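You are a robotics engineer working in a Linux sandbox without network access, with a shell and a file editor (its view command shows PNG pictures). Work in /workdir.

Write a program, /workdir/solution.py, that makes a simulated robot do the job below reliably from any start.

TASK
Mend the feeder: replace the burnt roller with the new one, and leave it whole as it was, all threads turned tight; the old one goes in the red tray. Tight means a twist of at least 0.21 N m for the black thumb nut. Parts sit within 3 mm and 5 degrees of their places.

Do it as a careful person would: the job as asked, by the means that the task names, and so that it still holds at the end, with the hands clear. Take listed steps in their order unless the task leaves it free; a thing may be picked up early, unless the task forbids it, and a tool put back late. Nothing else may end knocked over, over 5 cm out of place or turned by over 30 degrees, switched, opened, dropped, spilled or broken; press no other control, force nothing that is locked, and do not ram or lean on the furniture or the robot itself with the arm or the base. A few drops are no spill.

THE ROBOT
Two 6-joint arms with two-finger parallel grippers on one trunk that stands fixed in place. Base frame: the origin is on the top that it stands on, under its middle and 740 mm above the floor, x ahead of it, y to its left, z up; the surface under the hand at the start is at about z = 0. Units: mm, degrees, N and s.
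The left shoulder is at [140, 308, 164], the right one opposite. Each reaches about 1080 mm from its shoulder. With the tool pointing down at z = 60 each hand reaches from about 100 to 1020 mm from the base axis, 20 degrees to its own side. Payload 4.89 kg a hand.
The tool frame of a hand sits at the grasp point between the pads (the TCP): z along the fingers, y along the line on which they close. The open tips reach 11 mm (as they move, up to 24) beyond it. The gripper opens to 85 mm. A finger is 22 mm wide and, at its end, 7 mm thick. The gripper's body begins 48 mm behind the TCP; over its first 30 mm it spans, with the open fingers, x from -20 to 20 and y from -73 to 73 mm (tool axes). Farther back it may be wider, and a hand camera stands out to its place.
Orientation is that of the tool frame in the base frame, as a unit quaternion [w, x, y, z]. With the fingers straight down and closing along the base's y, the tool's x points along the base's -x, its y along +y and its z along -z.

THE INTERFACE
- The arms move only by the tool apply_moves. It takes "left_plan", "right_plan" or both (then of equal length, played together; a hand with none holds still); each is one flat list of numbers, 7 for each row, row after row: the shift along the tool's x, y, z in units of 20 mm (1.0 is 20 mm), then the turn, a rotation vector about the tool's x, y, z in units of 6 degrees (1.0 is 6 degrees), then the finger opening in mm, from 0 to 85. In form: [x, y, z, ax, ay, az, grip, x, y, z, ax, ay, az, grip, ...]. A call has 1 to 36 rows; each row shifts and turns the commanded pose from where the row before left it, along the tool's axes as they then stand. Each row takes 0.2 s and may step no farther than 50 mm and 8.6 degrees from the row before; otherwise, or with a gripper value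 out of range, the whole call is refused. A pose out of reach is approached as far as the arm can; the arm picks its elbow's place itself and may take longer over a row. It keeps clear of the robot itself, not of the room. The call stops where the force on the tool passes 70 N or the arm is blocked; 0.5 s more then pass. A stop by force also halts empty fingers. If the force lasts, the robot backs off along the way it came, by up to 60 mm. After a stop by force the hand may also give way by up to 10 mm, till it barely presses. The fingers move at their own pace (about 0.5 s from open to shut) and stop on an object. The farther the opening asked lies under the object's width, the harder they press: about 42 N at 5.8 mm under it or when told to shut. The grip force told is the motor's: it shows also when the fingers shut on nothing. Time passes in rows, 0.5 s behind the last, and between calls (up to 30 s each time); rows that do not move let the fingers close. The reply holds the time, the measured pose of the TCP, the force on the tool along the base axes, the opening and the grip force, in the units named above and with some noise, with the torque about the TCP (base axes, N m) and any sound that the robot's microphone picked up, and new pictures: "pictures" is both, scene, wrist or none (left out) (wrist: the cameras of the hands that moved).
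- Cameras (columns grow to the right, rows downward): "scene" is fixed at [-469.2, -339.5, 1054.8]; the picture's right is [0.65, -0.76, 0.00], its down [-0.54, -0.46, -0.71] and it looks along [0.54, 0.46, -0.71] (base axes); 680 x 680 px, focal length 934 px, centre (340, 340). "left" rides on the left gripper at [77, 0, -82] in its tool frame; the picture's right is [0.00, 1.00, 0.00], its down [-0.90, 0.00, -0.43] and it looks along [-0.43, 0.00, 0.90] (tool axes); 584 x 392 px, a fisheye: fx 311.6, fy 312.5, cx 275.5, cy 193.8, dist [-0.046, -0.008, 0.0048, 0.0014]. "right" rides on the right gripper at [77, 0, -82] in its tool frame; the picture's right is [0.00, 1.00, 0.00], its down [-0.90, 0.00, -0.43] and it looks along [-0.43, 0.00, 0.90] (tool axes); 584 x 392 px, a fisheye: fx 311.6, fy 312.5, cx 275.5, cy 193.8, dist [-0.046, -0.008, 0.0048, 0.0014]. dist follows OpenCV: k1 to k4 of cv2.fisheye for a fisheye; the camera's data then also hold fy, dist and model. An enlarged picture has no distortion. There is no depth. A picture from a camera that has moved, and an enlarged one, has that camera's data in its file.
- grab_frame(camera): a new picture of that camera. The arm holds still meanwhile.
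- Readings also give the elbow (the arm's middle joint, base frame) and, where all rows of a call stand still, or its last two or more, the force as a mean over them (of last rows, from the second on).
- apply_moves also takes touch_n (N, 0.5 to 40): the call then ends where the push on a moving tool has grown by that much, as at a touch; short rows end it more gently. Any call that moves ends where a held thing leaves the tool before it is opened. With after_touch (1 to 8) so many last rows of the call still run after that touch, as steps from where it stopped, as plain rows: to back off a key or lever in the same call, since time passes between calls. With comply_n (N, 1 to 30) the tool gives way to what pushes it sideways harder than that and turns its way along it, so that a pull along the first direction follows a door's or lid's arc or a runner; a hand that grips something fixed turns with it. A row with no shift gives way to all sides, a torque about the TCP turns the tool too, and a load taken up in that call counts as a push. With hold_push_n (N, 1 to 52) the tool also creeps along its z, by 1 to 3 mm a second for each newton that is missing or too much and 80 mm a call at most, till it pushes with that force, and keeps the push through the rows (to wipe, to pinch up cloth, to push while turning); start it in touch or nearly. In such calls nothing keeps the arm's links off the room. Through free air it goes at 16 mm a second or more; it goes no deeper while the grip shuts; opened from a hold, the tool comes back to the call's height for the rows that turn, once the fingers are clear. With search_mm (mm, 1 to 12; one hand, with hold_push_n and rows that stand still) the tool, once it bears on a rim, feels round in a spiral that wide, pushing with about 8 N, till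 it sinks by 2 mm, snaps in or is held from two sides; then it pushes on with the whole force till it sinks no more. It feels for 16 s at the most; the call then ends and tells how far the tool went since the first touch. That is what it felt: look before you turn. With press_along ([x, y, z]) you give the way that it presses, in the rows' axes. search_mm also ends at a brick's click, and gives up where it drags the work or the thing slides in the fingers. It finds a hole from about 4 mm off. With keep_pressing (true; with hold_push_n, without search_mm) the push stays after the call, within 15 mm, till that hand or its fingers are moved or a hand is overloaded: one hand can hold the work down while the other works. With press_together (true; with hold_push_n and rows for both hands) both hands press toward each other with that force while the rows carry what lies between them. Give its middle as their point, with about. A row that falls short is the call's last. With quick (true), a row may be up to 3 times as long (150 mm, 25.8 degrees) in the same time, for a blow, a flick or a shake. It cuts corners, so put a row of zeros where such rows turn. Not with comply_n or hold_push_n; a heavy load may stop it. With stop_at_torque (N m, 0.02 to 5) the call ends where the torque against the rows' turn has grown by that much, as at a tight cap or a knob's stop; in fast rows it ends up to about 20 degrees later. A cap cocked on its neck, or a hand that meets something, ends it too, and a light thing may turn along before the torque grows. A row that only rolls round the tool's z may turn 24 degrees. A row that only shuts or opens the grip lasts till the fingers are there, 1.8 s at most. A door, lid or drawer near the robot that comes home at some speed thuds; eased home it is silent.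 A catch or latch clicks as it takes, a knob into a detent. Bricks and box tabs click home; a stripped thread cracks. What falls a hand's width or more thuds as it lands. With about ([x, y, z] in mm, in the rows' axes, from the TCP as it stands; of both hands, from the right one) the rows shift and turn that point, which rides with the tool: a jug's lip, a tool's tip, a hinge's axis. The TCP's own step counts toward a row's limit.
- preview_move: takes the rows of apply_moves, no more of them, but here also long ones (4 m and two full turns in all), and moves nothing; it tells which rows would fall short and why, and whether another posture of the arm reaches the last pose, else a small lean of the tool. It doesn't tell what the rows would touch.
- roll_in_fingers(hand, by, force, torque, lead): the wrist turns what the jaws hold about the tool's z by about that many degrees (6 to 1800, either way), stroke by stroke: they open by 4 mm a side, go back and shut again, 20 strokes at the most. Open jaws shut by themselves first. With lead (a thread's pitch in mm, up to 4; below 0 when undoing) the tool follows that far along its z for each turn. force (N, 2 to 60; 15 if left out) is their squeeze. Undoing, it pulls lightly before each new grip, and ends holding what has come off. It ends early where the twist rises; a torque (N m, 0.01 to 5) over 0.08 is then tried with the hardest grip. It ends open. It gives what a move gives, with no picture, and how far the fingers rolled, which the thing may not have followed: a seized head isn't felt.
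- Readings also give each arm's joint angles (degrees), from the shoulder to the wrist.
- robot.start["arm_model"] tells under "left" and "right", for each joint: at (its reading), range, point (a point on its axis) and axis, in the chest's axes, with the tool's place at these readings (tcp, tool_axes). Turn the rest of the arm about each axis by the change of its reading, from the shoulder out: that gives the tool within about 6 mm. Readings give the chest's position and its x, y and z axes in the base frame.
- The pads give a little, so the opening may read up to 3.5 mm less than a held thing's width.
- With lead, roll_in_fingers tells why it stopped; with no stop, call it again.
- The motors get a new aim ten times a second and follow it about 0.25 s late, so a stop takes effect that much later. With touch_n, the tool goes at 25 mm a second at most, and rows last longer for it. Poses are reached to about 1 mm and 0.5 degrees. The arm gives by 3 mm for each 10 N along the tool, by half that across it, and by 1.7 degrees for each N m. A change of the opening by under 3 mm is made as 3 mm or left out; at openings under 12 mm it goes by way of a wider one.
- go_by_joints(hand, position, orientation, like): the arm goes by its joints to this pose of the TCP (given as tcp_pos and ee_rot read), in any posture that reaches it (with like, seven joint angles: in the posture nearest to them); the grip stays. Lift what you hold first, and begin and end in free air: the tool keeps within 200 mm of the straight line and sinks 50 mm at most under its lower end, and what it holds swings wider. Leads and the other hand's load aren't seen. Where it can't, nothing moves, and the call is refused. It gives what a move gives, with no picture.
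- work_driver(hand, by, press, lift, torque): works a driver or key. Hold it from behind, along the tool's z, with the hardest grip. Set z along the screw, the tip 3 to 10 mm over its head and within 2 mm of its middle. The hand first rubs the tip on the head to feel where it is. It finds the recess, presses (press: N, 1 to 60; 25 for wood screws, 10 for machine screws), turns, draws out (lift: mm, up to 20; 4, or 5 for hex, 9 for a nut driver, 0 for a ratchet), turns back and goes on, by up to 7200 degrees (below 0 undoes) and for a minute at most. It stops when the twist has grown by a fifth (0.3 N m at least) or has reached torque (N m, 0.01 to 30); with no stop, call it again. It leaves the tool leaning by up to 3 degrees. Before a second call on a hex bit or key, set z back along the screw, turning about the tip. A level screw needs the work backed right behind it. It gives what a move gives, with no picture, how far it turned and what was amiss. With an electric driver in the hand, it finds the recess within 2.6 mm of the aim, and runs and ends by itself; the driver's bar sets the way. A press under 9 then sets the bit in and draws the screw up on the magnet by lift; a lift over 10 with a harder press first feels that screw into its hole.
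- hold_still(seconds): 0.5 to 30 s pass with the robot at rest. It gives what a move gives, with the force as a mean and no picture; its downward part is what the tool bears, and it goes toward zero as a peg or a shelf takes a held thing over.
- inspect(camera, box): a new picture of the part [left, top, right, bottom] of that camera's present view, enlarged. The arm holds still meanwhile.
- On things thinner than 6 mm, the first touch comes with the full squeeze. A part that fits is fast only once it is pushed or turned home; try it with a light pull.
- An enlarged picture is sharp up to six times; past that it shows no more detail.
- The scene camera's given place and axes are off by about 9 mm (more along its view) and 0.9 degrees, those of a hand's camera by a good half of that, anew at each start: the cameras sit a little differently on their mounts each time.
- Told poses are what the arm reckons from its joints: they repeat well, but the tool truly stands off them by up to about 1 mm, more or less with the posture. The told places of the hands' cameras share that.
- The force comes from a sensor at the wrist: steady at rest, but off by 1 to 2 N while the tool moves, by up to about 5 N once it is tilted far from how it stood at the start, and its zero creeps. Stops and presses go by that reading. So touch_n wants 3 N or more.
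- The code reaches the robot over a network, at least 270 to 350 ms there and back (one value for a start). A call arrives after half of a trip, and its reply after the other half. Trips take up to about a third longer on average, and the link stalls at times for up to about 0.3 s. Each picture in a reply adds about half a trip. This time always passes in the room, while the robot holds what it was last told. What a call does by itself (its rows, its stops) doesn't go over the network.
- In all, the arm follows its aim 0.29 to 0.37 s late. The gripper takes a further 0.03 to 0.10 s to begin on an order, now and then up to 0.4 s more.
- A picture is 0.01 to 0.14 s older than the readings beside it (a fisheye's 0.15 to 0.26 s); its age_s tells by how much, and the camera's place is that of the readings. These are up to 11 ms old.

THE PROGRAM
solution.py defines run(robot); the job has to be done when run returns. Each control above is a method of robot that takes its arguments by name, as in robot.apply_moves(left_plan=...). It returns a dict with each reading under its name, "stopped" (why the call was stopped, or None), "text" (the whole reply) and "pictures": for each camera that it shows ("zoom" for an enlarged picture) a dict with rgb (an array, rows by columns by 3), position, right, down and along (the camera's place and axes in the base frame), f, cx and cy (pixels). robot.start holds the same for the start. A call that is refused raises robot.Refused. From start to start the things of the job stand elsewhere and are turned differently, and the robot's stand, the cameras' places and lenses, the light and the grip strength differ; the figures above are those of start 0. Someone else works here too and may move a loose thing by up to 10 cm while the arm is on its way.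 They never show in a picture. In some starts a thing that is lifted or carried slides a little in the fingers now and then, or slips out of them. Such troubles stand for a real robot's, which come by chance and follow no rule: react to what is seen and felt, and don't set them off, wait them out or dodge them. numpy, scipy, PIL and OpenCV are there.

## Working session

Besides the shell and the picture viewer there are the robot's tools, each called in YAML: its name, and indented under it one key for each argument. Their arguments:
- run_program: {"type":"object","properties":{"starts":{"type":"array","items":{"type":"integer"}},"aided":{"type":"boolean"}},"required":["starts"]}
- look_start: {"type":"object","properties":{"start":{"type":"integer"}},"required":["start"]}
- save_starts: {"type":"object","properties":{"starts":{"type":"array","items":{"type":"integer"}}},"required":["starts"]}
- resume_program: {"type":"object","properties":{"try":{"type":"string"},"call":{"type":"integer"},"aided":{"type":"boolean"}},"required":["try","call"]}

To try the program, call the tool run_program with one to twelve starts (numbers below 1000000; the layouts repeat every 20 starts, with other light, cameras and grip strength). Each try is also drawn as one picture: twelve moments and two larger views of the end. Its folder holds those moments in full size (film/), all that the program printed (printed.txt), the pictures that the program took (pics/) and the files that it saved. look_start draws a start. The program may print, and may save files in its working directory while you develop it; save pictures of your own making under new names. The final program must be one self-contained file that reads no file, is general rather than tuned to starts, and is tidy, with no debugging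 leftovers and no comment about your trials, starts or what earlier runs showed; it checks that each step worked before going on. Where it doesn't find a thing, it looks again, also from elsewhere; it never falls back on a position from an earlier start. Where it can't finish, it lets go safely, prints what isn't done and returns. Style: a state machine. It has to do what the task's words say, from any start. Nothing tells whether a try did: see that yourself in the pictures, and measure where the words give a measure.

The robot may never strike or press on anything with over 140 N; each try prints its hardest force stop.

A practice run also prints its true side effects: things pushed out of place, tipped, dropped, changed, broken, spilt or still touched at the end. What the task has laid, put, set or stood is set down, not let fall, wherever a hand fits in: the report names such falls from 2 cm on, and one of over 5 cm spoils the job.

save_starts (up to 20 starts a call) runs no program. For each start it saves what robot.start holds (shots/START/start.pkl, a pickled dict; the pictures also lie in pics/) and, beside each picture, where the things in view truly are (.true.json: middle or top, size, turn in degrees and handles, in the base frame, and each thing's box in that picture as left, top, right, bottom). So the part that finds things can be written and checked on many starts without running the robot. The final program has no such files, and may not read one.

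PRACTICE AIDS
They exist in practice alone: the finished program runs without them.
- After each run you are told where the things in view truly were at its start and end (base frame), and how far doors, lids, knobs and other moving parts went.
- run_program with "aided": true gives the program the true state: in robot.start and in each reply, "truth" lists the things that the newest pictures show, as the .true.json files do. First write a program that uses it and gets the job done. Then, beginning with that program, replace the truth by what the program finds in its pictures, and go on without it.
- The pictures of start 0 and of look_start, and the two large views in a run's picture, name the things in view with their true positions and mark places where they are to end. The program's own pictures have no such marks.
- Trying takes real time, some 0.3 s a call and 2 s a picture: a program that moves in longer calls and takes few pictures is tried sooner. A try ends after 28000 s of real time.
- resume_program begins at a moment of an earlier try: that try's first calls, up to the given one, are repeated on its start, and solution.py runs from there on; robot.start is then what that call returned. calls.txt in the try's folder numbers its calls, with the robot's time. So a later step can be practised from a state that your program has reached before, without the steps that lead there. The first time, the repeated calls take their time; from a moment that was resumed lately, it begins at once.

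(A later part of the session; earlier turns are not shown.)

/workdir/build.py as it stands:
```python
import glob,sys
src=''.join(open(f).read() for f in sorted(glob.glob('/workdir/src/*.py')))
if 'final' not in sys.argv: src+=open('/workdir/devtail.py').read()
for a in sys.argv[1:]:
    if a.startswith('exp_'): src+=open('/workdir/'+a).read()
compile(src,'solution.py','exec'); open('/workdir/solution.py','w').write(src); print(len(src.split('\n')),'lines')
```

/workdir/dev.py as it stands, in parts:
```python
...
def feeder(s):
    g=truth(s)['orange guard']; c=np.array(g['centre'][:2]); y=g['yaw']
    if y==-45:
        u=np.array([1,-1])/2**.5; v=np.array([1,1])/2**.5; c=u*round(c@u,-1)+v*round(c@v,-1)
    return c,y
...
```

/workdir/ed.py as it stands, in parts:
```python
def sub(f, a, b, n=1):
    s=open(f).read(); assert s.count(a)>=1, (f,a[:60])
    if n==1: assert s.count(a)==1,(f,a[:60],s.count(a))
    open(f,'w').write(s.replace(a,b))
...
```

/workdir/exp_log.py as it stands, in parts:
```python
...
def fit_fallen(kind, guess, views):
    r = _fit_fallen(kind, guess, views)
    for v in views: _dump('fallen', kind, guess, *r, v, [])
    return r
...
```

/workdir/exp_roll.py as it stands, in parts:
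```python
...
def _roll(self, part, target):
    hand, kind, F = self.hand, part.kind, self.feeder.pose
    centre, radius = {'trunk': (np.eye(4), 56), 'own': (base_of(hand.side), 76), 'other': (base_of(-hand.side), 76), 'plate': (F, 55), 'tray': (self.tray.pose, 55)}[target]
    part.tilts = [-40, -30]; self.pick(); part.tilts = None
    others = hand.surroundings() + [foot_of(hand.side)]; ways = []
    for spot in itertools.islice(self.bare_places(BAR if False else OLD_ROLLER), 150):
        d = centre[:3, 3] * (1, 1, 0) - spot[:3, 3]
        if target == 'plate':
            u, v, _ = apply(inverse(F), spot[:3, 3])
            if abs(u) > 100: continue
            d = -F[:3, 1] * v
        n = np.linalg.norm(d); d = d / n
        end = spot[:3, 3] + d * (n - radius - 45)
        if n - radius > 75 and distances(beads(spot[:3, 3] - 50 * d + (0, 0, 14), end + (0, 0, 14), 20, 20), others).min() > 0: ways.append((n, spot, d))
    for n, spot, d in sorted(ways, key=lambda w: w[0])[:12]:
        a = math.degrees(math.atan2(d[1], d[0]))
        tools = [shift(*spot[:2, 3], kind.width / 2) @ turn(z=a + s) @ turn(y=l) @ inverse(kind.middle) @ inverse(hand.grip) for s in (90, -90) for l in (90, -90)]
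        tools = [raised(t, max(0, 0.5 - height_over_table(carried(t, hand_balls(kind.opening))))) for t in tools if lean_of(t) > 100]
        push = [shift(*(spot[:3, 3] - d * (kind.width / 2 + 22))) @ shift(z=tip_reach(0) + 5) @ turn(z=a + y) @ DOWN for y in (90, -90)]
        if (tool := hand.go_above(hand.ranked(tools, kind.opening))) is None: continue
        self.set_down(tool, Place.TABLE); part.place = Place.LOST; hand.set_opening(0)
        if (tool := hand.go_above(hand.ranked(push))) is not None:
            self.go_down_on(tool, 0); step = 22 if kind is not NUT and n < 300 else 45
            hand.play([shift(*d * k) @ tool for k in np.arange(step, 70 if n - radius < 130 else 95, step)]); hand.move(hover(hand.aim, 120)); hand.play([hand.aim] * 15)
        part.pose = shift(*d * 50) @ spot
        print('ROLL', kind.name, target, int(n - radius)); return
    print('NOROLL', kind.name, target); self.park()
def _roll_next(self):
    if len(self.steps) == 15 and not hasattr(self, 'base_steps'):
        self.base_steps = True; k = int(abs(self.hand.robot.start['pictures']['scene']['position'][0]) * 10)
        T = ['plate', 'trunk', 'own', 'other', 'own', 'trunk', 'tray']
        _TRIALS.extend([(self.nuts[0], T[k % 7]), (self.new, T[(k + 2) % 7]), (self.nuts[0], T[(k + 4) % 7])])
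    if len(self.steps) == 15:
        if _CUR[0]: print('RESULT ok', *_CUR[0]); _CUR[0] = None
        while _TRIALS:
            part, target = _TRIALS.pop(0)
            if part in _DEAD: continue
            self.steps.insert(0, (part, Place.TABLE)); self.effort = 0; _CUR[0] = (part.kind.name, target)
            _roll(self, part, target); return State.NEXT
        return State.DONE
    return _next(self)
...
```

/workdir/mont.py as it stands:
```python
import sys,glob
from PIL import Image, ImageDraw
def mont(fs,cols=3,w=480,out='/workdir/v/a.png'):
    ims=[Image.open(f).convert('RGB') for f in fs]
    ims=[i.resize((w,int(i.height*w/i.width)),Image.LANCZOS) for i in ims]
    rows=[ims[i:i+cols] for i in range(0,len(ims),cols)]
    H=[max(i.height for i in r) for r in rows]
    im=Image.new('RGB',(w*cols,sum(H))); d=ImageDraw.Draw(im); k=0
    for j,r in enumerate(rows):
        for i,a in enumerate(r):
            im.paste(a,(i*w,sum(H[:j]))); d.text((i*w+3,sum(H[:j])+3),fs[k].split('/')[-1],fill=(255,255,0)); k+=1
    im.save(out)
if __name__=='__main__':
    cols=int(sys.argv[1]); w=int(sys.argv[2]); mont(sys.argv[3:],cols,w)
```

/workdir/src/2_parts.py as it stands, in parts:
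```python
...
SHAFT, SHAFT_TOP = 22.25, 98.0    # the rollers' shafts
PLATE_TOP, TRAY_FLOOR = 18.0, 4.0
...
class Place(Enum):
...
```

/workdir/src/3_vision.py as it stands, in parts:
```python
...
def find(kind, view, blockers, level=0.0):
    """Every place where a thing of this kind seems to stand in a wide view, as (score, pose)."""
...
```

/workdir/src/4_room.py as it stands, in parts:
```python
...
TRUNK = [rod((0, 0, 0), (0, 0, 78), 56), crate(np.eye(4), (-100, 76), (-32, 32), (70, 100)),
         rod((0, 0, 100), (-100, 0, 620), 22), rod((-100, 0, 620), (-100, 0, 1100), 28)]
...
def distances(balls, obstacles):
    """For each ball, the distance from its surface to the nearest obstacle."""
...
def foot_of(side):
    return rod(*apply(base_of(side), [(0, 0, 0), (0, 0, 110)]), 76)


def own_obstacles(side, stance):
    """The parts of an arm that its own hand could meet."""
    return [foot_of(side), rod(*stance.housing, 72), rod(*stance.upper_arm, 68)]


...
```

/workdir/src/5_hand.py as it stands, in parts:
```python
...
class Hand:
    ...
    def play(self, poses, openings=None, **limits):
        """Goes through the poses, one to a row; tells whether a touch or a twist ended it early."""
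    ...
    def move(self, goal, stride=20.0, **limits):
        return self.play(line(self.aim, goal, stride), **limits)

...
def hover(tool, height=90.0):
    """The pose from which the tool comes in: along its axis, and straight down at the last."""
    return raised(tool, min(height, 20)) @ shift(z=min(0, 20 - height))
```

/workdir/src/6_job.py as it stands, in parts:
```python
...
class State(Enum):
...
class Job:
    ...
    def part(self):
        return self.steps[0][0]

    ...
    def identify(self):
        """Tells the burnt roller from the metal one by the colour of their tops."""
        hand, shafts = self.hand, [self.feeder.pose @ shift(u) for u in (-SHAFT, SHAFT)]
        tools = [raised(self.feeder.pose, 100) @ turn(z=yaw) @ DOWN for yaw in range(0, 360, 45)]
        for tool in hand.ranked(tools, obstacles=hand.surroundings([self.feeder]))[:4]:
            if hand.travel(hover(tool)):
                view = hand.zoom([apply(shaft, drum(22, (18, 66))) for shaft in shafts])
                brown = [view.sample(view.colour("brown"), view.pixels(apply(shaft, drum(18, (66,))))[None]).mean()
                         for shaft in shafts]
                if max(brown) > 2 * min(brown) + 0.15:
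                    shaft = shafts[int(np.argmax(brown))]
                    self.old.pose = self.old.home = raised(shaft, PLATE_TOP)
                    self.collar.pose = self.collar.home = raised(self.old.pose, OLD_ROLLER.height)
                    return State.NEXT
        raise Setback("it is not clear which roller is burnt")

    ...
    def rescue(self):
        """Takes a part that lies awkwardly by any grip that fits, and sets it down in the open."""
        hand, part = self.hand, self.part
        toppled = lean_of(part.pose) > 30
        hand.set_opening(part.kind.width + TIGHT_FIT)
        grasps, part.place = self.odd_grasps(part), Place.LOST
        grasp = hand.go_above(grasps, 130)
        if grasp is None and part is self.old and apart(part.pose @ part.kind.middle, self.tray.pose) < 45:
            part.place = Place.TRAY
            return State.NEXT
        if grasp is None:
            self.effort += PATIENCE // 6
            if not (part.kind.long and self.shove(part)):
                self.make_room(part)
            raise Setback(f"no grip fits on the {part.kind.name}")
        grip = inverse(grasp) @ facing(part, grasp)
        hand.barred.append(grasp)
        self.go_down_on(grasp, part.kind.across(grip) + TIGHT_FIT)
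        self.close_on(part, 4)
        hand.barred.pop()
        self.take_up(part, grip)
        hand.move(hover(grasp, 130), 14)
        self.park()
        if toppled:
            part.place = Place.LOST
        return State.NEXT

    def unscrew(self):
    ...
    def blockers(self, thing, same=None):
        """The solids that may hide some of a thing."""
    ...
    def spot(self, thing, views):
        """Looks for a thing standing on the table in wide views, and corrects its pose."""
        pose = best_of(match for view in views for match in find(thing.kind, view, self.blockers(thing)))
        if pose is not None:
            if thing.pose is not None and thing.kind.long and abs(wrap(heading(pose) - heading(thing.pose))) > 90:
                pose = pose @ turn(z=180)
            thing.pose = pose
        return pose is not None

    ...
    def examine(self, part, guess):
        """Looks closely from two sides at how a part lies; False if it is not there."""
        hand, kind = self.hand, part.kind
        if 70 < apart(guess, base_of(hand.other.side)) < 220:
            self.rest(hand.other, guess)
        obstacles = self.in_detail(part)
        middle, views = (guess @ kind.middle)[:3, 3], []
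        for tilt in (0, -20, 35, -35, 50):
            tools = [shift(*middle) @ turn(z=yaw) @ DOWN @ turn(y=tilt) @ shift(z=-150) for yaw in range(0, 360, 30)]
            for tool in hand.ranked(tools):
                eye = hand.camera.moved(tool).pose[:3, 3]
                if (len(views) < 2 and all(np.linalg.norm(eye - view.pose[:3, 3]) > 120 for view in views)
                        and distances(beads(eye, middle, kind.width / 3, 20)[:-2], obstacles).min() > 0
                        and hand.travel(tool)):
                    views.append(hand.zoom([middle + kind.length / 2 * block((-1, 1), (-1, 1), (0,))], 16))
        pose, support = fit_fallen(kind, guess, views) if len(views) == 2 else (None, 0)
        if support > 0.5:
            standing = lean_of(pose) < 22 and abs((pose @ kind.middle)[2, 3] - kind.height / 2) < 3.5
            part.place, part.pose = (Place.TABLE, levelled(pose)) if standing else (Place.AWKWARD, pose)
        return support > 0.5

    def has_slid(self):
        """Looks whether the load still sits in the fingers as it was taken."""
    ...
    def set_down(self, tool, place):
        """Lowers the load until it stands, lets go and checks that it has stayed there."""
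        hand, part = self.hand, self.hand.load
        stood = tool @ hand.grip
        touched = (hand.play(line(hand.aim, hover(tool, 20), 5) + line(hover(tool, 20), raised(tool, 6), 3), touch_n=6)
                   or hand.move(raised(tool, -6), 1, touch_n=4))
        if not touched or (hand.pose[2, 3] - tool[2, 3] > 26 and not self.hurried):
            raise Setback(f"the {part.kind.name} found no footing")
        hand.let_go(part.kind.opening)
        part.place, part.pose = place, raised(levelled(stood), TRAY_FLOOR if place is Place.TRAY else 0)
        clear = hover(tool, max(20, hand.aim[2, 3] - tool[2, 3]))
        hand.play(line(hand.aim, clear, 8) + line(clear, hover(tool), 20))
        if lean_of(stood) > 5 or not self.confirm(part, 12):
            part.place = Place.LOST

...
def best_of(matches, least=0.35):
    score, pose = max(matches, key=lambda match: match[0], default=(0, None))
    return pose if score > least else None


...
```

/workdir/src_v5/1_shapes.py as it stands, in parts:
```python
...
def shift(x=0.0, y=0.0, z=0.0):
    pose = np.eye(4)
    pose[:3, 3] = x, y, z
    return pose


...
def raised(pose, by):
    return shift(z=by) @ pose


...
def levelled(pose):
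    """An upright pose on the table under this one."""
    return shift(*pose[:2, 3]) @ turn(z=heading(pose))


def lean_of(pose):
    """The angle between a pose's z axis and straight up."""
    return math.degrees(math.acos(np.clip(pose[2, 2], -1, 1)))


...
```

```bash
cd /workdir; sed -n '/^def fit_fallen/,/^class Table/p' src/3_vision.py; sed -n '/^def find(/,/^def fit_fallen/p' src/3_vision.py | head -90; grep -n "^def \|^class " src/3_vision.py
```

```text
def fit_fallen(kind, guess, views):
    """Fits a part that may lie any way up; of poses that agree, one that shows more or lies flat wins."""
    def evidence(result):
        pose, support = result
        shown = sum(len(outline(view, kind, pose, view.fingers())[0]) for view in views)
        return (2 * support - 1) * shown * (1 - 0.25 * abs(math.sin(math.radians(2 * lean_of(pose)))))

    ways = [turn()] + [turn(y=8 * side) for side in (-1, 1)]
    if not kind.long:
        ways = [turn(y=lean) @ turn(z=yaw) for lean in (0, 180) for yaw in range(0, kind.period or 1, 15)]
        ways += [turn(z=yaw) @ turn(y=lean) for lean in (45, 90, 135) for yaw in range(0, 360, 45)]
    spin = 15 if kind.period else 0
    rough = [fit(kind, guess @ kind.middle @ way @ inverse(kind.middle), views, (8, 8, 8, 15, 15, spin),
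                 (8, 6, 4, 3, 2)) for way in ways]
    fine = [fit(kind, pose, views, (2, 2, 2, 8, 8, spin), (2, 1.2, 0.8))
            for pose, _ in sorted(rough, key=evidence)[-8:]]
    upright = fit(kind, guess, views, (8, 8, 8, 0, 0, spin), (8, 6, 4, 3, 2, 1.2, 0.8))
    pose, support = max([*fine, upright], key=evidence)
    if kind.either_way_up and lean_of(pose) > 90:
        pose = pose @ kind.middle @ turn(y=180) @ inverse(kind.middle)
    return pose, support


def stands_out(kind, view, points):
    """From 0 to 1 for each point: whether the view shows a lump of this kind's size and colour there."""
    pixels = view.pixels(points)
    scales = view.focal[0] / np.linalg.norm(points - view.pose[:3, 3], axis=1)
    spokes = scales[:, None, None] * drum(kind.width / 2, (0,), sides=16)[:, :2]
    inner, outer = pixels[:, None] + 0.7 * spokes, pixels[:, None] + 1.35 * spokes
    member, log = view.colour(kind.colour), np.log(view.rgb() + 10)
    fitting = np.float32(np.maximum(member, 1.3 * kind.drab * (1 - view.colour("green"))) * view.clear())
    contrast = ramp(np.linalg.norm(view.sample(log, inner) - view.sample(log, outer), axis=2), 0.04, 0.25)
    sides = view.sample(fitting, inner) * contrast * (1 - 0.4 * view.sample(member, outer))
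    return np.minimum(sides[:, :8], sides[:, 8:]).mean(1) * view.within(pixels)


def find(kind, view, blockers, level=0.0):
    """Every place where a thing of this kind seems to stand in a wide view, as (score, pose)."""
    seen = view.clear() & ~view.cover(blockers)
    mask = cv2.morphologyEx(np.uint8((view.colour(kind.colour) > 0.5) & seen), cv2.MORPH_CLOSE, np.ones((3, 3)))
    for contour in cv2.findContours(mask, cv2.RETR_EXTERNAL, cv2.CHAIN_APPROX_NONE)[0]:
        if cv2.contourArea(contour) < 20:
            continue
        blob = cv2.drawContours(np.zeros_like(mask), [contour], 0, 1, cv2.FILLED) > 0
        ground = view.on_level(contour[:, 0], level + 0.6 * kind.height)
        (x, y), (length, width), angle = cv2.minAreaRect(np.float32(ground[:, :2]))
        pose = shift(x, y, level) @ turn(z=angle if length >= width else angle + 90)
        if math.hypot(x, y) < 1100 and 0.3 < blob.sum() / (view.cover(kind.at(pose)).sum() + 1) < 1.8:
            pose, support = fit_standing(kind, pose, view, blockers, 12)
            shape = view.cover(kind.at(pose))
            around = (cv2.dilate(np.uint8(shape), np.ones((15, 15))) > 0) & ~shape & seen
            on_table = 1 if level else ramp(view.colour("green")[around].sum() / (around.sum() + 1), 0.15, 0.5)
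            yield support * on_table * (shape & blob).sum() / (shape | blob).sum(), pose


def find_leaflet(views, feeder):
    """Tries the leaflet's face at every place behind the feeder; None if it fits nowhere."""
    def face(across, up):
        return np.array([(x, -96.5 + 0.457 * s, max(0.0, 0.889 * s)) for x in across for s in up])

    inner = np.vstack([face(range(-195, 196, 65), (12, 100, 200)), face((-195, 195), (50, 150))])
    outer = np.vstack([face(range(-195, 196, 65), (-30,)), face((-228, 228), (12, 50, 100, 150))])
    places = apply(feeder, [(u, v, 0) for u in range(-400, 401, 12) for v in range(150, 560, 12)])
    best = (0.4 * len(inner), None)
    for yaw in heading(feeder) + np.arange(-60, 61, 4):
        score = np.zeros(len(places))
        for view in views:
            sheet = np.float32(view.clear()) * (view.colour("white") - view.colour("green"))
            sheet = cv2.copyMakeBorder(sheet[1:-1, 1:-1], 1, 1, 1, 1, cv2.BORDER_CONSTANT)
            for sign, points in ((1, inner), (-1, outer)):
                pixels = view.pixels(places[:, None] + apply(turn(z=yaw), points))
                score += sign * view.sample(sheet, pixels).sum(1)
        if score.max() > best[0]:
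            best = (score.max(), shift(*places[score.argmax()]) @ turn(z=yaw))
    return best[1]


class Table:
def find(kind, view, blockers, level=0.0):
    """Every place where a thing of this kind seems to stand in a wide view, as (score, pose)."""
    seen = view.clear() & ~view.cover(blockers)
    mask = cv2.morphologyEx(np.uint8((view.colour(kind.colour) > 0.5) & seen), cv2.MORPH_CLOSE, np.ones((3, 3)))
    for contour in cv2.findContours(mask, cv2.RETR_EXTERNAL, cv2.CHAIN_APPROX_NONE)[0]:
        if cv2.contourArea(contour) < 20:
            continue
        blob = cv2.drawContours(np.zeros_like(mask), [contour], 0, 1, cv2.FILLED) > 0
        ground = view.on_level(contour[:, 0], level + 0.6 * kind.height)
        (x, y), (length, width), angle = cv2.minAreaRect(np.float32(ground[:, :2]))
        pose = shift(x, y, level) @ turn(z=angle if length >= width else angle + 90)
        if math.hypot(x, y) < 1100 and 0.3 < blob.sum() / (view.cover(kind.at(pose)).sum() + 1) < 1.8:
            pose, support = fit_standing(kind, pose, view, blockers, 12)
            shape = view.cover(kind.at(pose))
            around = (cv2.dilate(np.uint8(shape), np.ones((15, 15))) > 0) & ~shape & seen
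            on_table = 1 if level else ramp(view.colour("green")[around].sum() / (around.sum() + 1), 0.15, 0.5)
            yield support * on_table * (shape & blob).sum() / (shape | blob).sum(), pose


def find_leaflet(views, feeder):
    """Tries the leaflet's face at every place behind the feeder; None if it fits nowhere."""
    def face(across, up):
        return np.array([(x, -96.5 + 0.457 * s, max(0.0, 0.889 * s)) for x in across for s in up])

    inner = np.vstack([face(range(-195, 196, 65), (12, 100, 200)), face((-195, 195), (50, 150))])
    outer = np.vstack([face(range(-195, 196, 65), (-30,)), face((-228, 228), (12, 50, 100, 150))])
    places = apply(feeder, [(u, v, 0) for u in range(-400, 401, 12) for v in range(150, 560, 12)])
    best = (0.4 * len(inner), None)
    for yaw in heading(feeder) + np.arange(-60, 61, 4):
        score = np.zeros(len(places))
        for view in views:
            sheet = np.float32(view.clear()) * (view.colour("white") - view.colour("green"))
            sheet = cv2.copyMakeBorder(sheet[1:-1, 1:-1], 1, 1, 1, 1, cv2.BORDER_CONSTANT)
            for sign, points in ((1, inner), (-1, outer)):
                pixels = view.pixels(places[:, None] + apply(turn(z=yaw), points))
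                score += sign * view.sample(sheet, pixels).sum(1)
        if score.max() > best[0]:
            best = (score.max(), shift(*places[score.argmax()]) @ turn(z=yaw))
    return best[1]


class Table:
    """A map of where bare table top has been seen."""

    CELL = 10.0
    CORNER = np.array([-500.0, -1200.0])

    def __init__(self):
        x, y = np.meshgrid(np.arange(170), np.arange(240), indexing="ij")
        self.cells = np.dstack([x * self.CELL + self.CORNER[0], y * self.CELL + self.CORNER[1], 0 * x])
        self.bare = np.zeros(x.shape, bool)

    def read(self, view, blockers=()):
        """Which cells the view shows, and which of them are green."""
        pixels = view.pixels(self.cells)
        shown = view.sample(np.float32(view.clear() & ~view.cover(blockers)), pixels) > 0.99
        shown &= view.within(pixels) & (np.linalg.norm(view.flat(self.cells), axis=-1) < 1.8)
        return shown, shown & (view.sample(cv2.GaussianBlur(view.colour("green"), (0, 0), 1.5), pixels) > 0.5)

    def add(self, view):
        self.bare |= self.read(view)[1]

    def room_at(self, points):
        """How far the bare top reaches round each point."""
        tidy = cv2.medianBlur(np.uint8(self.bare), 3)
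        room = cv2.distanceTransform(np.pad(tidy[1:-1, 1:-1], 1), cv2.DIST_L2, 5) * self.CELL
        index = np.int32(np.round((np.asarray(points)[..., :2] - self.CORNER) / self.CELL))
        return room[np.clip(index[..., 0], 0, room.shape[0] - 1), np.clip(index[..., 1], 0, room.shape[1] - 1)]
8:def ramp(values, zero, one):
12:class Lens:
29:class View:
168:def hull_of(flat):
178:def outline(view, kind, pose, blockers):
213:def find_edges(view, colour, drab, pixels, normals, reach):
231:def fit(kind, pose, views, doubt, reaches, blockers=(), mount_doubt=(0,) * 6):
276:def fit_standing(kind, pose, view, blockers, doubt=10.0):
285:def fit_fallen(kind, guess, views):
308:def stands_out(kind, view, points):
321:def find(kind, view, blockers, level=0.0):
340:def find_leaflet(views, feeder):
362:class Table:
```

```bash
cd /workdir; python3 mont.py 2 760 runs/030_start709/f009_fallen_nut.jpg runs/030_start709/f010_fallen_nut.jpg; cat ed.py; cat exp_log.py
```

```text
def sub(f, a, b, n=1):
    s=open(f).read(); assert s.count(a)>=1, (f,a[:60])
    if n==1: assert s.count(a)==1,(f,a[:60],s.count(a))
    open(f,'w').write(s.replace(a,b))
def between(f,a,b,new):
    s=open(f).read(); i=s.index(a); j=s.index(b,i); open(f,'w').write(s[:i]+new+s[j:])
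G='src/1_shapes.py'; P='src/2_parts.py'; V='src/3_vision.py'; R='src/4_room.py'; H='src/5_hand.py'; J='src/6_job.py'


def _truth_of(part, near):
    tr = getattr(_JOB[0].hand.robot, 'truth', None) or []
    tr = tr['things'] if isinstance(tr, dict) else tr
    key = part.kind.name.split()[-1] if 'roller' not in part.kind.name else part.kind.name
    back = inverse(_JOB[0].feeder.pose)
    return [(np.round(apply(back, t['centre'])).astype(int).tolist(), t.get('tilt')) for t in tr if key in t['name'] and 'centre' in t]
_examine = Job.examine
def _log_examine(self, part, guess):
    r = _examine(self, part, guess); back = inverse(self.feeder.pose)
    _log('   EXAMINE', part.kind.name, np.round(apply(back, (guess @ part.kind.middle)[:3, 3])).astype(int).tolist(), r, part.place.name,
         np.round(apply(back, (part.pose @ part.kind.middle)[:3, 3])).astype(int).tolist(), round(lean_of(part.pose)), 'truth', _truth_of(part, guess))
    return r
Job.examine = _log_examine
_fit_fallen = fit_fallen
def fit_fallen(kind, guess, views):
    r = _fit_fallen(kind, guess, views)
    for v in views: _dump('fallen', kind, guess, *r, v, [])
    return r
_next = Job.next
def _short_next(self):
    return State.DONE if len(self.steps) < 16 else _next(self)
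Job.next = _short_next
_LIMITS[:] = 600, 1800
```

View /workdir/v/a.png

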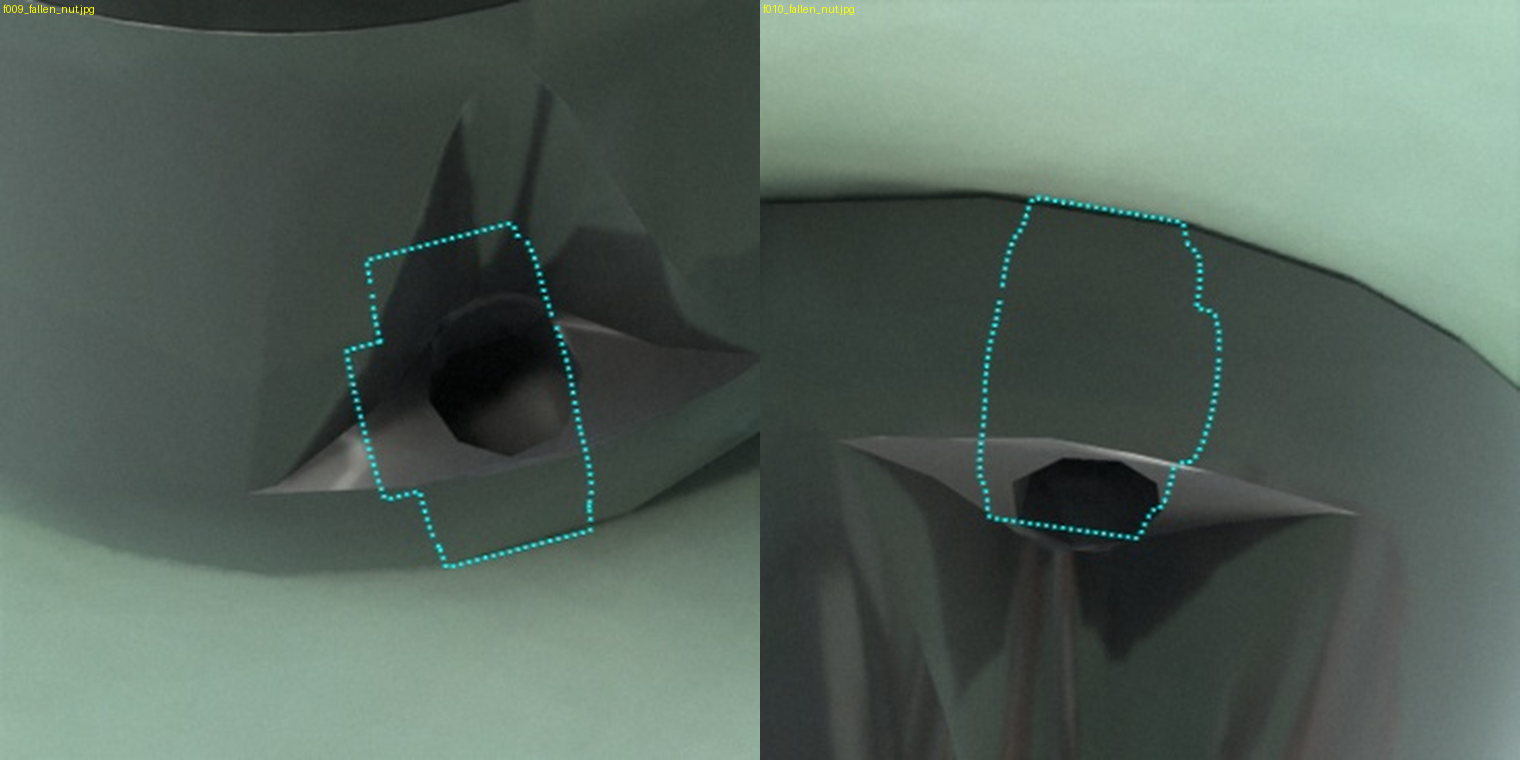

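```bash
cd /workdir; cp -r src src_v6a; cat > /tmp/e.py <<'EOF'
import sys; sys.path.insert(0,'/workdir')
from ed import *
# places inside the robot's body are no candidates
sub(R, '''def own_obstacles(side, stance):''', '''def beside_robot(pose):
    """Whether a place on the table lies outside the robot's trunk and the feet of its arms."""
    return distances(np.array([[*pose[:2, 3], 10, 4]]), [*TRUNK, foot_of(1), foot_of(-1)])[0] > 0


def own_obstacles(side, stance):''')
sub(J, '''        pose = best_of(match for view in views for match in find(thing.kind, view, self.blockers(thing)))
''', '''        matches = (match for view in views for match in find(thing.kind, view, self.blockers(thing)))
        pose = best_of((score, pose) for score, pose in matches if beside_robot(pose))
''')
sub(J, '''        pose, support = fit_fallen(kind, guess, views) if len(views) == 2 else (None, 0)
        if support > 0.5:
            standing = lean_of(pose) < 22 and abs((pose @ kind.middle)[2, 3] - kind.height / 2) < 3.5
            part.place, part.pose = (Place.TABLE, levelled(pose)) if standing else (Place.AWKWARD, pose)
        return support > 0.5
''', '''        pose, support = fit_fallen(kind, guess, views) if len(views) == 2 else (None, 0)
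        if support <= 0.5 or not beside_robot(pose @ kind.middle):
            return False
        standing = lean_of(pose) < 22 and abs((pose @ kind.middle)[2, 3] - kind.height / 2) < 3.5
        part.place, part.pose = (Place.TABLE, levelled(pose)) if standing else (Place.AWKWARD, pose)
        return True
''')
sub(J, '''        if toppled:
            part.place = Place.LOST
        return State.NEXT
''', '''        if toppled or part.place is Place.LOST:
            part.place = Place.LOST
            self.examine(part, part.pose)
        return State.NEXT
''')
sub(J, "hand.move(raised(tool, -6), 1, touch_n=4))", "hand.move(raised(tool, -12), 1, touch_n=4))")
sub(J, '''                    self.old.pose = self.old.home = raised(shaft, PLATE_TOP)
''', '''                    self.old.pose = self.old.home = self.new.home = raised(shaft, PLATE_TOP)
''')
EOF
python3 /tmp/e.py; sed -n '/^def levelled/,/^def apart/p' src/1_shapes.py; sed -n '/^def line/,/^def helix/p' src/1_shapes.py
```

```text
def levelled(pose):
    """An upright pose on the table under this one."""
    return shift(*pose[:2, 3]) @ turn(z=heading(pose))


def lean_of(pose):
    """The angle between a pose's z axis and straight up."""
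    return math.degrees(math.acos(np.clip(pose[2, 2], -1, 1)))


def wrap(angle, period=360.0):
    return (angle + period / 2) % period - period / 2


def line(start, goal, stride=30.0):
    """Evenly spaced poses from just after start up to goal."""
    step, (length, angle) = step_between(start, goal), differences(start, goal)
    count = max(1, math.ceil(length / stride - 1e-6), math.ceil(angle / 8))
    return [nudged(start, step * k / count) for k in range(1, count + 1)]


def helix(start, angle, lead=0.0, stride=22.5):
    """Poses that roll round start's z axis and advance along it by lead for each full turn."""
    count = max(1, math.ceil(abs(angle) / stride - 1e-6))
    return [start @ turn(z=part) @ shift(z=lead * part / 360) for part in angle * np.arange(1, count + 1) / count]


def block(xs, ys, zs):
    return np.array([(x, y, z) for x in xs for y in ys for z in zs], float)


def drum(radius, zs, at=(0.0, 0.0), sides=40):
    a = np.arange(sides) * 2 * np.pi / sides
    return np.array([(at[0] + radius * c, at[1] + radius * s, z)
                     for z in zs for c, s in zip(np.cos(a), np.sin(a))])


def tip_reach(gap):
    """How far the finger tips stand beyond the grasp point at this opening."""
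    return float(np.interp(gap, [0, 22, 29, 34, 43, 60, 72, 85],
                           [24.3, 24.1, 23.7, 23.3, 22.1, 19.1, 15.7, 10.8]))


def finger_solids(gap):
    """What the gripper hides from its own camera, in the tool's frame."""
    tip, solids = tip_reach(gap), [block((-20, 20), (-40, 40), (-75, -48))]
    for side in (-1, 1):
        def across(*outward):
            return [side * (gap / 2 + distance) for distance in outward]
        solids.append(block((-11.5, 11.5), across(0, 8), (tip - 38, tip + 0.3)))
        solids.append(block((-8, 8), across(6, 15), (tip - 38, tip - 4)))
        solids.append(np.vstack([block((-18, 18), across(3, 32), (tip - 50, tip - 38)),
                                 block((-20, 20), (side * 12, side * 75), (-55,))]))
    return solids
def line(start, goal, stride=30.0):
    """Evenly spaced poses from just after start up to goal."""
    step, (length, angle) = step_between(start, goal), differences(start, goal)
    count = max(1, math.ceil(length / stride - 1e-6), math.ceil(angle / 8))
    return [nudged(start, step * k / count) for k in range(1, count + 1)]


def helix(start, angle, lead=0.0, stride=22.5):
```

```bash
cd /workdir; cat > /tmp/e.py <<'EOF'
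import sys; sys.path.insert(0,'/workdir')
from ed import *
sub(J, '''        part.place, part.pose = place, raised(levelled(stood), TRAY_FLOOR if place is Place.TRAY else 0)
''', '''        part.place = place
        part.pose = raised(levelled(stood @ part.kind.middle), TRAY_FLOOR if place is Place.TRAY else 0)
''')
sub('exp_roll.py', '''            hand.play([shift(*d * k) @ tool for k in np.arange(step, 70 if n - radius < 130 else 95, step)]); hand.move(hover(hand.aim, 120)); hand.play([hand.aim] * 15)
''', '''            try: hand.play([shift(*d * k) @ tool for k in np.arange(step, 70 if n - radius < 130 else 95, step)])
            except Setback: pass
            hand.move(hover(hand.aim, 120)); hand.play([hand.aim] * 15)
''')
sub('exp_roll.py', "T = ['plate', 'trunk', 'own', 'other', 'own', 'trunk', 'tray']", "T = ['plate', 'trunk', 'tray', 'other', 'plate', 'trunk', 'tray']")
sub('exp_roll.py', "self.base_steps = True;", "self.base_steps = True; self.new.home = raised(self.feeder.pose @ shift(SHAFT), 18);")
EOF
python3 /tmp/e.py; python3 build.py exp_log.py exp_roll.py
```

```text
2011 lines
```

run_program:
  starts: [721,723,726,728,729,731,734,738]
  aided: true

```text
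start 721: the program ran to its end; ended at 403 s after 171 calls; force stops 0; side effects: none; picture: runs/031_start721/film.png
truly, at the start (base frame, mm): metal drive roller middle [210.0, -182.0, 42.0], turned -45.0 degrees; new roller middle [10.0, -137.0, 24.0], turned 177.0 degrees; brass collar middle [210.0, -182.0, 72.0], turned -45.0 degrees; brass collar middle [242.0, -214.0, 72.0], turned -45.0 degrees; bridge bar middle [226.0, -198.0, 83.0], turned -45.0 degrees; orange guard middle [226.0, -198.0, 100.0], turned -45.0 degrees; blue shaft cap middle [242.0, -214.0, 95.0], turned -45.0 degrees; black thumb nut middle [161.0, -133.0, 100.0], turned -45.0 degrees; black thumb nut middle [291.0, -263.0, 100.0], turned -45.0 degrees; burnt roller middle [242.0, -214.0, 42.0], turned -45.0 degrees; scrap top [414.0, -327.0, 4.0], turned -52.0 degrees; leaflet middle [353.0, 61.0, 133.0], turned -32.0 degrees; red tray middle [414.0, -327.0, 18.0], turned -52.0 degrees
truly, at the end (base frame, mm): metal drive roller middle [210.0, -182.0, 42.0], turned -45.0 degrees; new roller middle [421.0, -181.0, 24.0], turned 120.0 degrees; brass collar middle [210.0, -182.0, 72.0], turned -45.0 degrees; brass collar middle [242.0, -214.0, 72.0], turned -45.0 degrees; bridge bar middle [226.0, -198.0, 83.0], turned -45.0 degrees; orange guard middle [226.0, -198.0, 100.0], turned -45.0 degrees; blue shaft cap middle [210.0, -182.0, 95.0], turned -45.0 degrees; blue shaft cap middle [242.0, -214.0, 95.0], turned -45.0 degrees; black thumb nut middle [341.0, -140.0, 9.0], turned -24.0 degrees; black thumb nut middle [291.0, -263.0, 100.0], turned -45.0 degrees; burnt roller middle [242.0, -214.0, 42.0], turned -45.0 degrees; scrap top [408.0, -335.0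, 4.0], turned -49.0 degrees; leaflet middle [353.0, 61.0, 133.0], turned -32.0 degrees; red tray middle [408.0, -335.0, 18.0], turned -49.0 degrees
NOROLL thumb nut plate | RESULT ok thumb nut plate | ROLL new roller tray 75 | RESULT ok new roller tray | NOROLL thumb nut plate | RESULT ok thumb nut plate

start 723: the program ran to its end; ended at 376 s after 160 calls; force stops 0; side effects: none; picture: runs/031_start723/film.png
truly, at the start (base frame, mm): metal drive roller middle [270.0, 173.0, 42.0], turned -90.0 degrees; new roller middle [355.0, 300.0, 24.0], turned -126.0 degrees; brass collar middle [270.0, 173.0, 72.0], turned -90.0 degrees; brass collar middle [270.0, 128.0, 72.0], turned -90.0 degrees; bridge bar middle [270.0, 150.0, 83.0], turned -90.0 degrees; orange guard middle [270.0, 150.0, 100.0], turned -90.0 degrees; black thumb nut middle [270.0, 242.0, 100.0], turned -90.0 degrees; black thumb nut middle [270.0, 58.0, 100.0], turned -90.0 degrees; burnt roller middle [270.0, 128.0, 42.0], turned -90.0 degrees; scrap top [159.0, -99.0, 4.0], turned -114.0 degrees; leaflet middle [583.0, 233.0, 133.0], turned -75.0 degrees; red tray middle [159.0, -99.0, 18.0], turned -114.0 degrees
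truly, at the end (base frame, mm): metal drive roller middle [270.0, 173.0, 42.0], turned -90.0 degrees; new roller middle [400.0, 140.0, 24.0], turned -134.0 degrees; brass collar middle [270.0, 173.0, 72.0], turned -90.0 degrees; brass collar middle [270.0, 128.0, 72.0], turned -90.0 degrees; bridge bar middle [270.0, 150.0, 83.0], turned -90.0 degrees; orange guard middle [270.0, 150.0, 100.0], turned -90.0 degrees; blue shaft cap middle [270.0, 173.0, 95.0], turned -90.0 degrees; blue shaft cap middle [270.0, 128.0, 95.0], turned -90.0 degrees; black thumb nut middle [179.0, -21.0, 15.0], turned -175.0 degrees; black thumb nut middle [270.0, 58.0, 100.0], turned -90.0 degrees; burnt roller middle [270.0, 128.0, 42.0], turned -90.0 degrees; scrap top [159.0, -99.0, 4.0], turned -114.0 degrees; leaflet middle [583.0, 233.0, 133.0], turned -75.0 degrees; red tray middle [159.0, -99.0, 18.0], turned -114.0 degrees
ROLL thumb nut trunk 324 | RESULT FAILED thumb nut trunk | NOROLL new roller other | RESULT ok new roller other

start 726: the program ran to its end; ended at 879 s after 387 calls; force stops 0; side effects: none; picture: runs/031_start726/film.png
truly, at the start (base frame, mm): metal drive roller middle [210.0, -182.0, 42.0], turned -45.0 degrees; new roller middle [15.0, -187.0, 24.0], turned 1.0 degrees; bridge bar middle [226.0, -198.0, 83.0], turned -45.0 degrees; orange guard middle [226.0, -198.0, 100.0], turned -45.0 degrees; black thumb nut middle [161.0, -133.0, 100.0], turned -45.0 degrees; black thumb nut middle [291.0, -263.0, 100.0], turned -45.0 degrees; burnt roller middle [242.0, -214.0, 42.0], turned -45.0 degrees; scrap top [312.0, -426.0, 4.0], turned -45.0 degrees; leaflet middle [350.0, 87.0, 133.0], turned -33.0 degrees; red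 tray middle [312.0, -426.0, 18.0], turned -45.0 degrees
truly, at the end (base frame, mm): metal drive roller middle [210.0, -182.0, 42.0], turned -45.0 degrees; new roller middle [291.0, -90.0, 24.0], turned -30.0 degrees; brass collar middle [210.0, -182.0, 72.0], turned -45.0 degrees; brass collar middle [242.0, -214.0, 72.0], turned -45.0 degrees; bridge bar middle [226.0, -198.0, 83.0], turned -45.0 degrees; orange guard middle [226.0, -198.0, 100.0], turned -45.0 degrees; blue shaft cap middle [210.0, -182.0, 95.0], turned -45.0 degrees; black thumb nut middle [383.0, -162.0, 9.0], turned -91.0 degrees; black thumb nut middle [291.0, -263.0, 100.0], turned -45.0 degrees; burnt roller middle [242.0, -214.0, 42.0], turned -45.0 degrees; scrap top [296.0, -429.0, 4.0], turned -50.0 degrees; leaflet middle [350.0, 87.0, 133.0], turned -33.0 degrees; red tray middle [296.0, -429.0, 18.0], turned -50.0 degrees
ROLL thumb nut plate 80 | RESULT ok thumb nut plate | ROLL new roller tray 75 | RESULT ok new roller tray | ROLL thumb nut plate 81 | RESULT ok thumb nut plate

start 728: the program ran to its end; ended at 373 s after 154 calls; force stops 0; side effects: none; picture: runs/031_start728/film.png
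truly, at the start (base frame, mm): metal drive roller middle [281.0, -253.0, 42.0], turned -45.0 degrees; new roller middle [143.0, -162.0, 24.0], turned 127.0 degrees; brass collar middle [281.0, -253.0, 72.0], turned -45.0 degrees; brass collar middle [313.0, -285.0, 72.0], turned -45.0 degrees; bridge bar middle [297.0, -269.0, 83.0], turned -45.0 degrees; orange guard middle [297.0, -269.0, 100.0], turned -45.0 degrees; blue shaft cap middle [281.0, -253.0, 95.0], turned -45.0 degrees; blue shaft cap middle [313.0, -285.0, 95.0], turned -45.0 degrees; black thumb nut middle [232.0, -204.0, 100.0], turned -45.0 degrees; black thumb nut middle [362.0, -334.0, 100.0], turned -45.0 degrees; burnt roller middle [313.0, -285.0, 42.0], turned -45.0 degrees; scrap top [295.0, -463.0, 4.0], turned -45.0 degrees; red tray middle [295.0, -463.0, 18.0], turned -45.0 degrees; leaflet middle [564.0, -159.0, 133.0], turned -50.0 degrees
truly, at the end (base frame, mm): metal drive roller middle [281.0, -253.0, 42.0], turned -45.0 degrees; new roller middle [460.0, -420.0, 24.0], turned 106.0 degrees; brass collar middle [281.0, -253.0, 72.0], turned -45.0 degrees; brass collar middle [313.0, -285.0, 72.0], turned -45.0 degrees; bridge bar middle [297.0, -269.0, 83.0], turned -45.0 degrees; orange guard middle [297.0, -269.0, 100.0], turned -45.0 degrees; blue shaft cap middle [281.0, -253.0, 95.0], turned -45.0 degrees; blue shaft cap middle [313.0, -285.0, 95.0], turned -45.0 degrees; black thumb nut middle [314.0, -391.0, 14.0], turned -26.0 degrees; black thumb nut middle [362.0, -334.0, 100.0], turned -45.0 degrees; burnt roller middle [313.0, -285.0, 42.0], turned -45.0 degrees; scrap top [295.0, -463.0, 4.0], turned -45.0 degrees; leaflet middle [564.0, -159.0, 133.0],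 turned -50.0 degrees; red tray middle [295.0, -463.0, 18.0], turned -45.0 degrees
ROLL thumb nut tray 75 | RESULT FAILED thumb nut tray | NOROLL new roller plate | RESULT ok new roller plate

start 729: the program ran to its end; ended at 363 s after 143 calls; force stops 0; side effects: none; picture: runs/031_start729/film.png
truly, at the start (base frame, mm): metal drive roller middle [210.0, -182.0, 42.0], turned -45.0 degrees; brass collar middle [210.0, -182.0, 72.0], turned -45.0 degrees; brass collar middle [242.0, -214.0, 72.0], turned -45.0 degrees; bridge bar middle [226.0, -198.0, 83.0], turned -45.0 degrees; orange guard middle [226.0, -198.0, 100.0], turned -45.0 degrees; blue shaft cap middle [242.0, -214.0, 95.0], turned -45.0 degrees; black thumb nut middle [161.0, -133.0, 100.0], turned -45.0 degrees; black thumb nut middle [291.0, -263.0, 100.0], turned -45.0 degrees; burnt roller middle [242.0, -214.0, 42.0], turned -45.0 degrees; scrap top [318.0, -412.0, 4.0], turned -32.0 degrees; leaflet middle [441.0, 2.0, 133.0], turned -42.0 degrees; red tray middle [318.0, -412.0, 18.0], turned -32.0 degrees
truly, at the end (base frame, mm): metal drive roller middle [210.0, -182.0, 42.0], turned -45.0 degrees; new roller middle [219.0, -19.0, 24.0], turned 119.0 degrees; brass collar middle [210.0, -182.0, 72.0], turned -45.0 degrees; brass collar middle [242.0, -214.0, 72.0], turned -45.0 degrees; bridge bar middle [226.0, -198.0, 83.0], turned -45.0 degrees; orange guard middle [225.0, -198.0, 100.0], turned -45.0 degrees; blue shaft cap middle [210.0, -182.0, 95.0], turned -45.0 degrees; blue shaft cap middle [242.0, -214.0, 95.0], turned -45.0 degrees; black thumb nut middle [321.0, -120.0, 9.0], turned -67.0 degrees; black thumb nut middle [291.0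, -263.0, 100.0], turned 8.0 degrees; burnt roller middle [242.0, -214.0, 42.0], turned -45.0 degrees; scrap top [401.0, -192.0, 4.0], turned 39.0 degrees; red tray middle [401.0, -192.0, 18.0], turned 39.0 degrees; leaflet middle [443.0, 4.0, 133.0], turned -42.0 degrees
NOROLL thumb nut plate | RESULT ok thumb nut plate | ROLL new roller tray 82 | RESULT ok new roller tray | RESULT ok thumb nut plate

start 731: the program ran to its end; ended at 449 s after 184 calls; force stops 0; side effects: none; picture: runs/031_start731/film.png
truly, at the start (base frame, mm): metal drive roller middle [270.0, -127.0, 42.0], turned -90.0 degrees; new roller middle [379.0, -150.0, 24.0], turned 36.0 degrees; brass collar middle [270.0, -127.0, 72.0], turned -90.0 degrees; brass collar middle [270.0, -172.0, 72.0], turned -90.0 degrees; bridge bar middle [270.0, -150.0, 83.0], turned -90.0 degrees; orange guard middle [270.0, -150.0, 100.0], turned -90.0 degrees; blue shaft cap middle [270.0, -127.0, 95.0], turned -90.0 degrees; blue shaft cap middle [270.0, -172.0, 95.0], turned -90.0 degrees; black thumb nut middle [270.0, -58.0, 100.0], turned -90.0 degrees; black thumb nut middle [270.0, -242.0, 100.0], turned -90.0 degrees; burnt roller middle [270.0, -172.0, 42.0], turned -90.0 degrees; scrap top [239.0, -387.0, 4.0], turned -62.0 degrees; leaflet middle [606.0, -270.0, 133.0], turned -94.0 degrees; red tray middle [239.0, -387.0, 18.0], turned -62.0 degrees
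truly, at the end (base frame, mm): metal drive roller middle [270.0, -127.0, 42.0], turned -90.0 degrees; new roller middle [420.0, -60.0, 24.0], turned 72.0 degrees; brass collar middle [270.0, -127.0, 72.0], turned -90.0 degrees; brass collar middle [270.0, -172.0, 72.0], turned -90.0 degrees; bridge bar middle [270.0, -150.0, 83.0], turned -90.0 degrees; orange guard middle [270.0, -150.0, 100.0], turned -90.0 degrees; blue shaft cap middle [270.0, -127.0, 95.0], turned -90.0 degrees; blue shaft cap middle [270.0, -172.0, 95.0], turned -90.0 degrees; black thumb nut middle [140.0, -81.0, 9.0], turned -158.0 degrees; black thumb nut middle [270.0, -242.0, 100.0], turned -90.0 degrees; burnt roller middle [270.0, -172.0, 42.0], turned -90.0 degrees; scrap top [239.0, -387.0, 4.0], turned -62.0 degrees; red tray middle [239.0, -387.0, 18.0], turned -62.0 degrees
RESULT ok thumb nut tray | ROLL new roller plate 75 | RESULT ok new roller plate | RESULT ok thumb nut tray

start 734: the program ran to its end; ended at 285 s after 119 calls; force stops 0; side effects: none; picture: runs/031_start734/film.png
truly, at the start (base frame, mm): metal drive roller middle [281.0, -253.0, 42.0], turned -45.0 degrees; new roller middle [138.0, -107.0, 24.0], turned -129.0 degrees; bridge bar middle [297.0, -269.0, 83.0], turned -45.0 degrees; orange guard middle [297.0, -269.0, 100.0], turned -45.0 degrees; black thumb nut middle [232.0, -204.0, 100.0], turned -45.0 degrees; black thumb nut middle [362.0, -334.0, 100.0], turned -45.0 degrees; burnt roller middle [313.0, -285.0, 42.0], turned -45.0 degrees; scrap top [419.0, -462.0, 4.0], turned -38.0 degrees; leaflet middle [496.0, -79.0, 133.0], turned -31.0 degrees; red tray middle [419.0, -462.0, 18.0], turned -38.0 degrees
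truly, at the end (base frame, mm): metal drive roller middle [281.0, -253.0, 42.0], turned -45.0 degrees; new roller middle [460.0, -260.0, 24.0], turned 179.0 degrees; bridge bar middle [297.0, -269.0, 83.0], turned -45.0 degrees; orange guard middle [297.0, -269.0, 100.0], turned -45.0 degrees; blue shaft cap middle [281.0, -253.0, 95.0], turned -45.0 degrees; blue shaft cap middle [313.0, -285.0, 95.0], turned -45.0 degrees; black thumb nut middle [380.0, -200.0, 9.0], turned -83.0 degrees; black thumb nut middle [362.0, -334.0, 100.0], turned -45.0 degrees; burnt roller middle [313.0, -285.0, 42.0], turned -45.0 degrees; scrap top [419.0, -462.0, 4.0], turned -38.0 degrees; leaflet middle [496.0, -79.0, 133.0], turned -31.0 degrees; red tray middle [419.0, -462.0, 18.0], turned -38.0 degrees
RESULT ok thumb nut tray | NOROLL new roller plate | RESULT ok new roller plate | RESULT ok thumb nut tray

start 738: the program ran to its end; ended at 1224 s after 476 calls; force stops 0; side effects: none; picture: runs/031_start738/film.png
truly, at the start (base frame, mm): metal drive roller middle [140.0, -111.0, 42.0], turned -45.0 degrees; new roller middle [-28.0, -256.0, 24.0], turned 146.0 degrees; brass collar middle [140.0, -111.0, 72.0], turned -45.0 degrees; brass collar middle [171.0, -143.0, 72.0], turned -45.0 degrees; bridge bar middle [156.0, -127.0, 83.0], turned -45.0 degrees; orange guard middle [156.0, -127.0, 100.0], turned -45.0 degrees; blue shaft cap middle [140.0, -111.0, 95.0], turned -45.0 degrees; blue shaft cap middle [171.0, -143.0, 95.0], turned -45.0 degrees; black thumb nut middle [91.0, -62.0, 100.0], turned -45.0 degrees; black thumb nut middle [221.0, -192.0, 100.0], turned -45.0 degrees; burnt roller middle [171.0, -143.0, 42.0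], turned -45.0 degrees; scrap top [237.0, -326.0, 4.0], turned -66.0 degrees; leaflet middle [408.0, 26.0, 133.0], turned -35.0 degrees; red tray middle [237.0, -326.0, 18.0], turned -66.0 degrees
truly, at the end (base frame, mm): metal drive roller middle [140.0, -111.0, 42.0], turned -45.0 degrees; new roller middle [320.0, -119.0, 24.0], turned -93.0 degrees; brass collar middle [140.0, -111.0, 72.0], turned -45.0 degrees; brass collar middle [171.0, -143.0, 72.0], turned -45.0 degrees; bridge bar middle [156.0, -127.0, 83.0], turned -45.0 degrees; orange guard middle [156.0, -127.0, 100.0], turned -45.0 degrees; blue shaft cap middle [140.0, -111.0, 95.0], turned -45.0 degrees; black thumb nut middle [-101.0, 363.0, 15.0], turned -96.0 degrees; black thumb nut middle [221.0, -192.0, 100.0], turned -45.0 degrees; burnt roller middle [171.0, -143.0, 42.0], turned -45.0 degrees; scrap top [237.0, -327.0, 4.0], turned -66.0 degrees
ROLL thumb nut tray 97 | RESULT ok thumb nut tray | ROLL new roller trunk 105 | RESULT ok new roller trunk | ROLL thumb nut other 563 | RESULT FAILED thumb nut other
```

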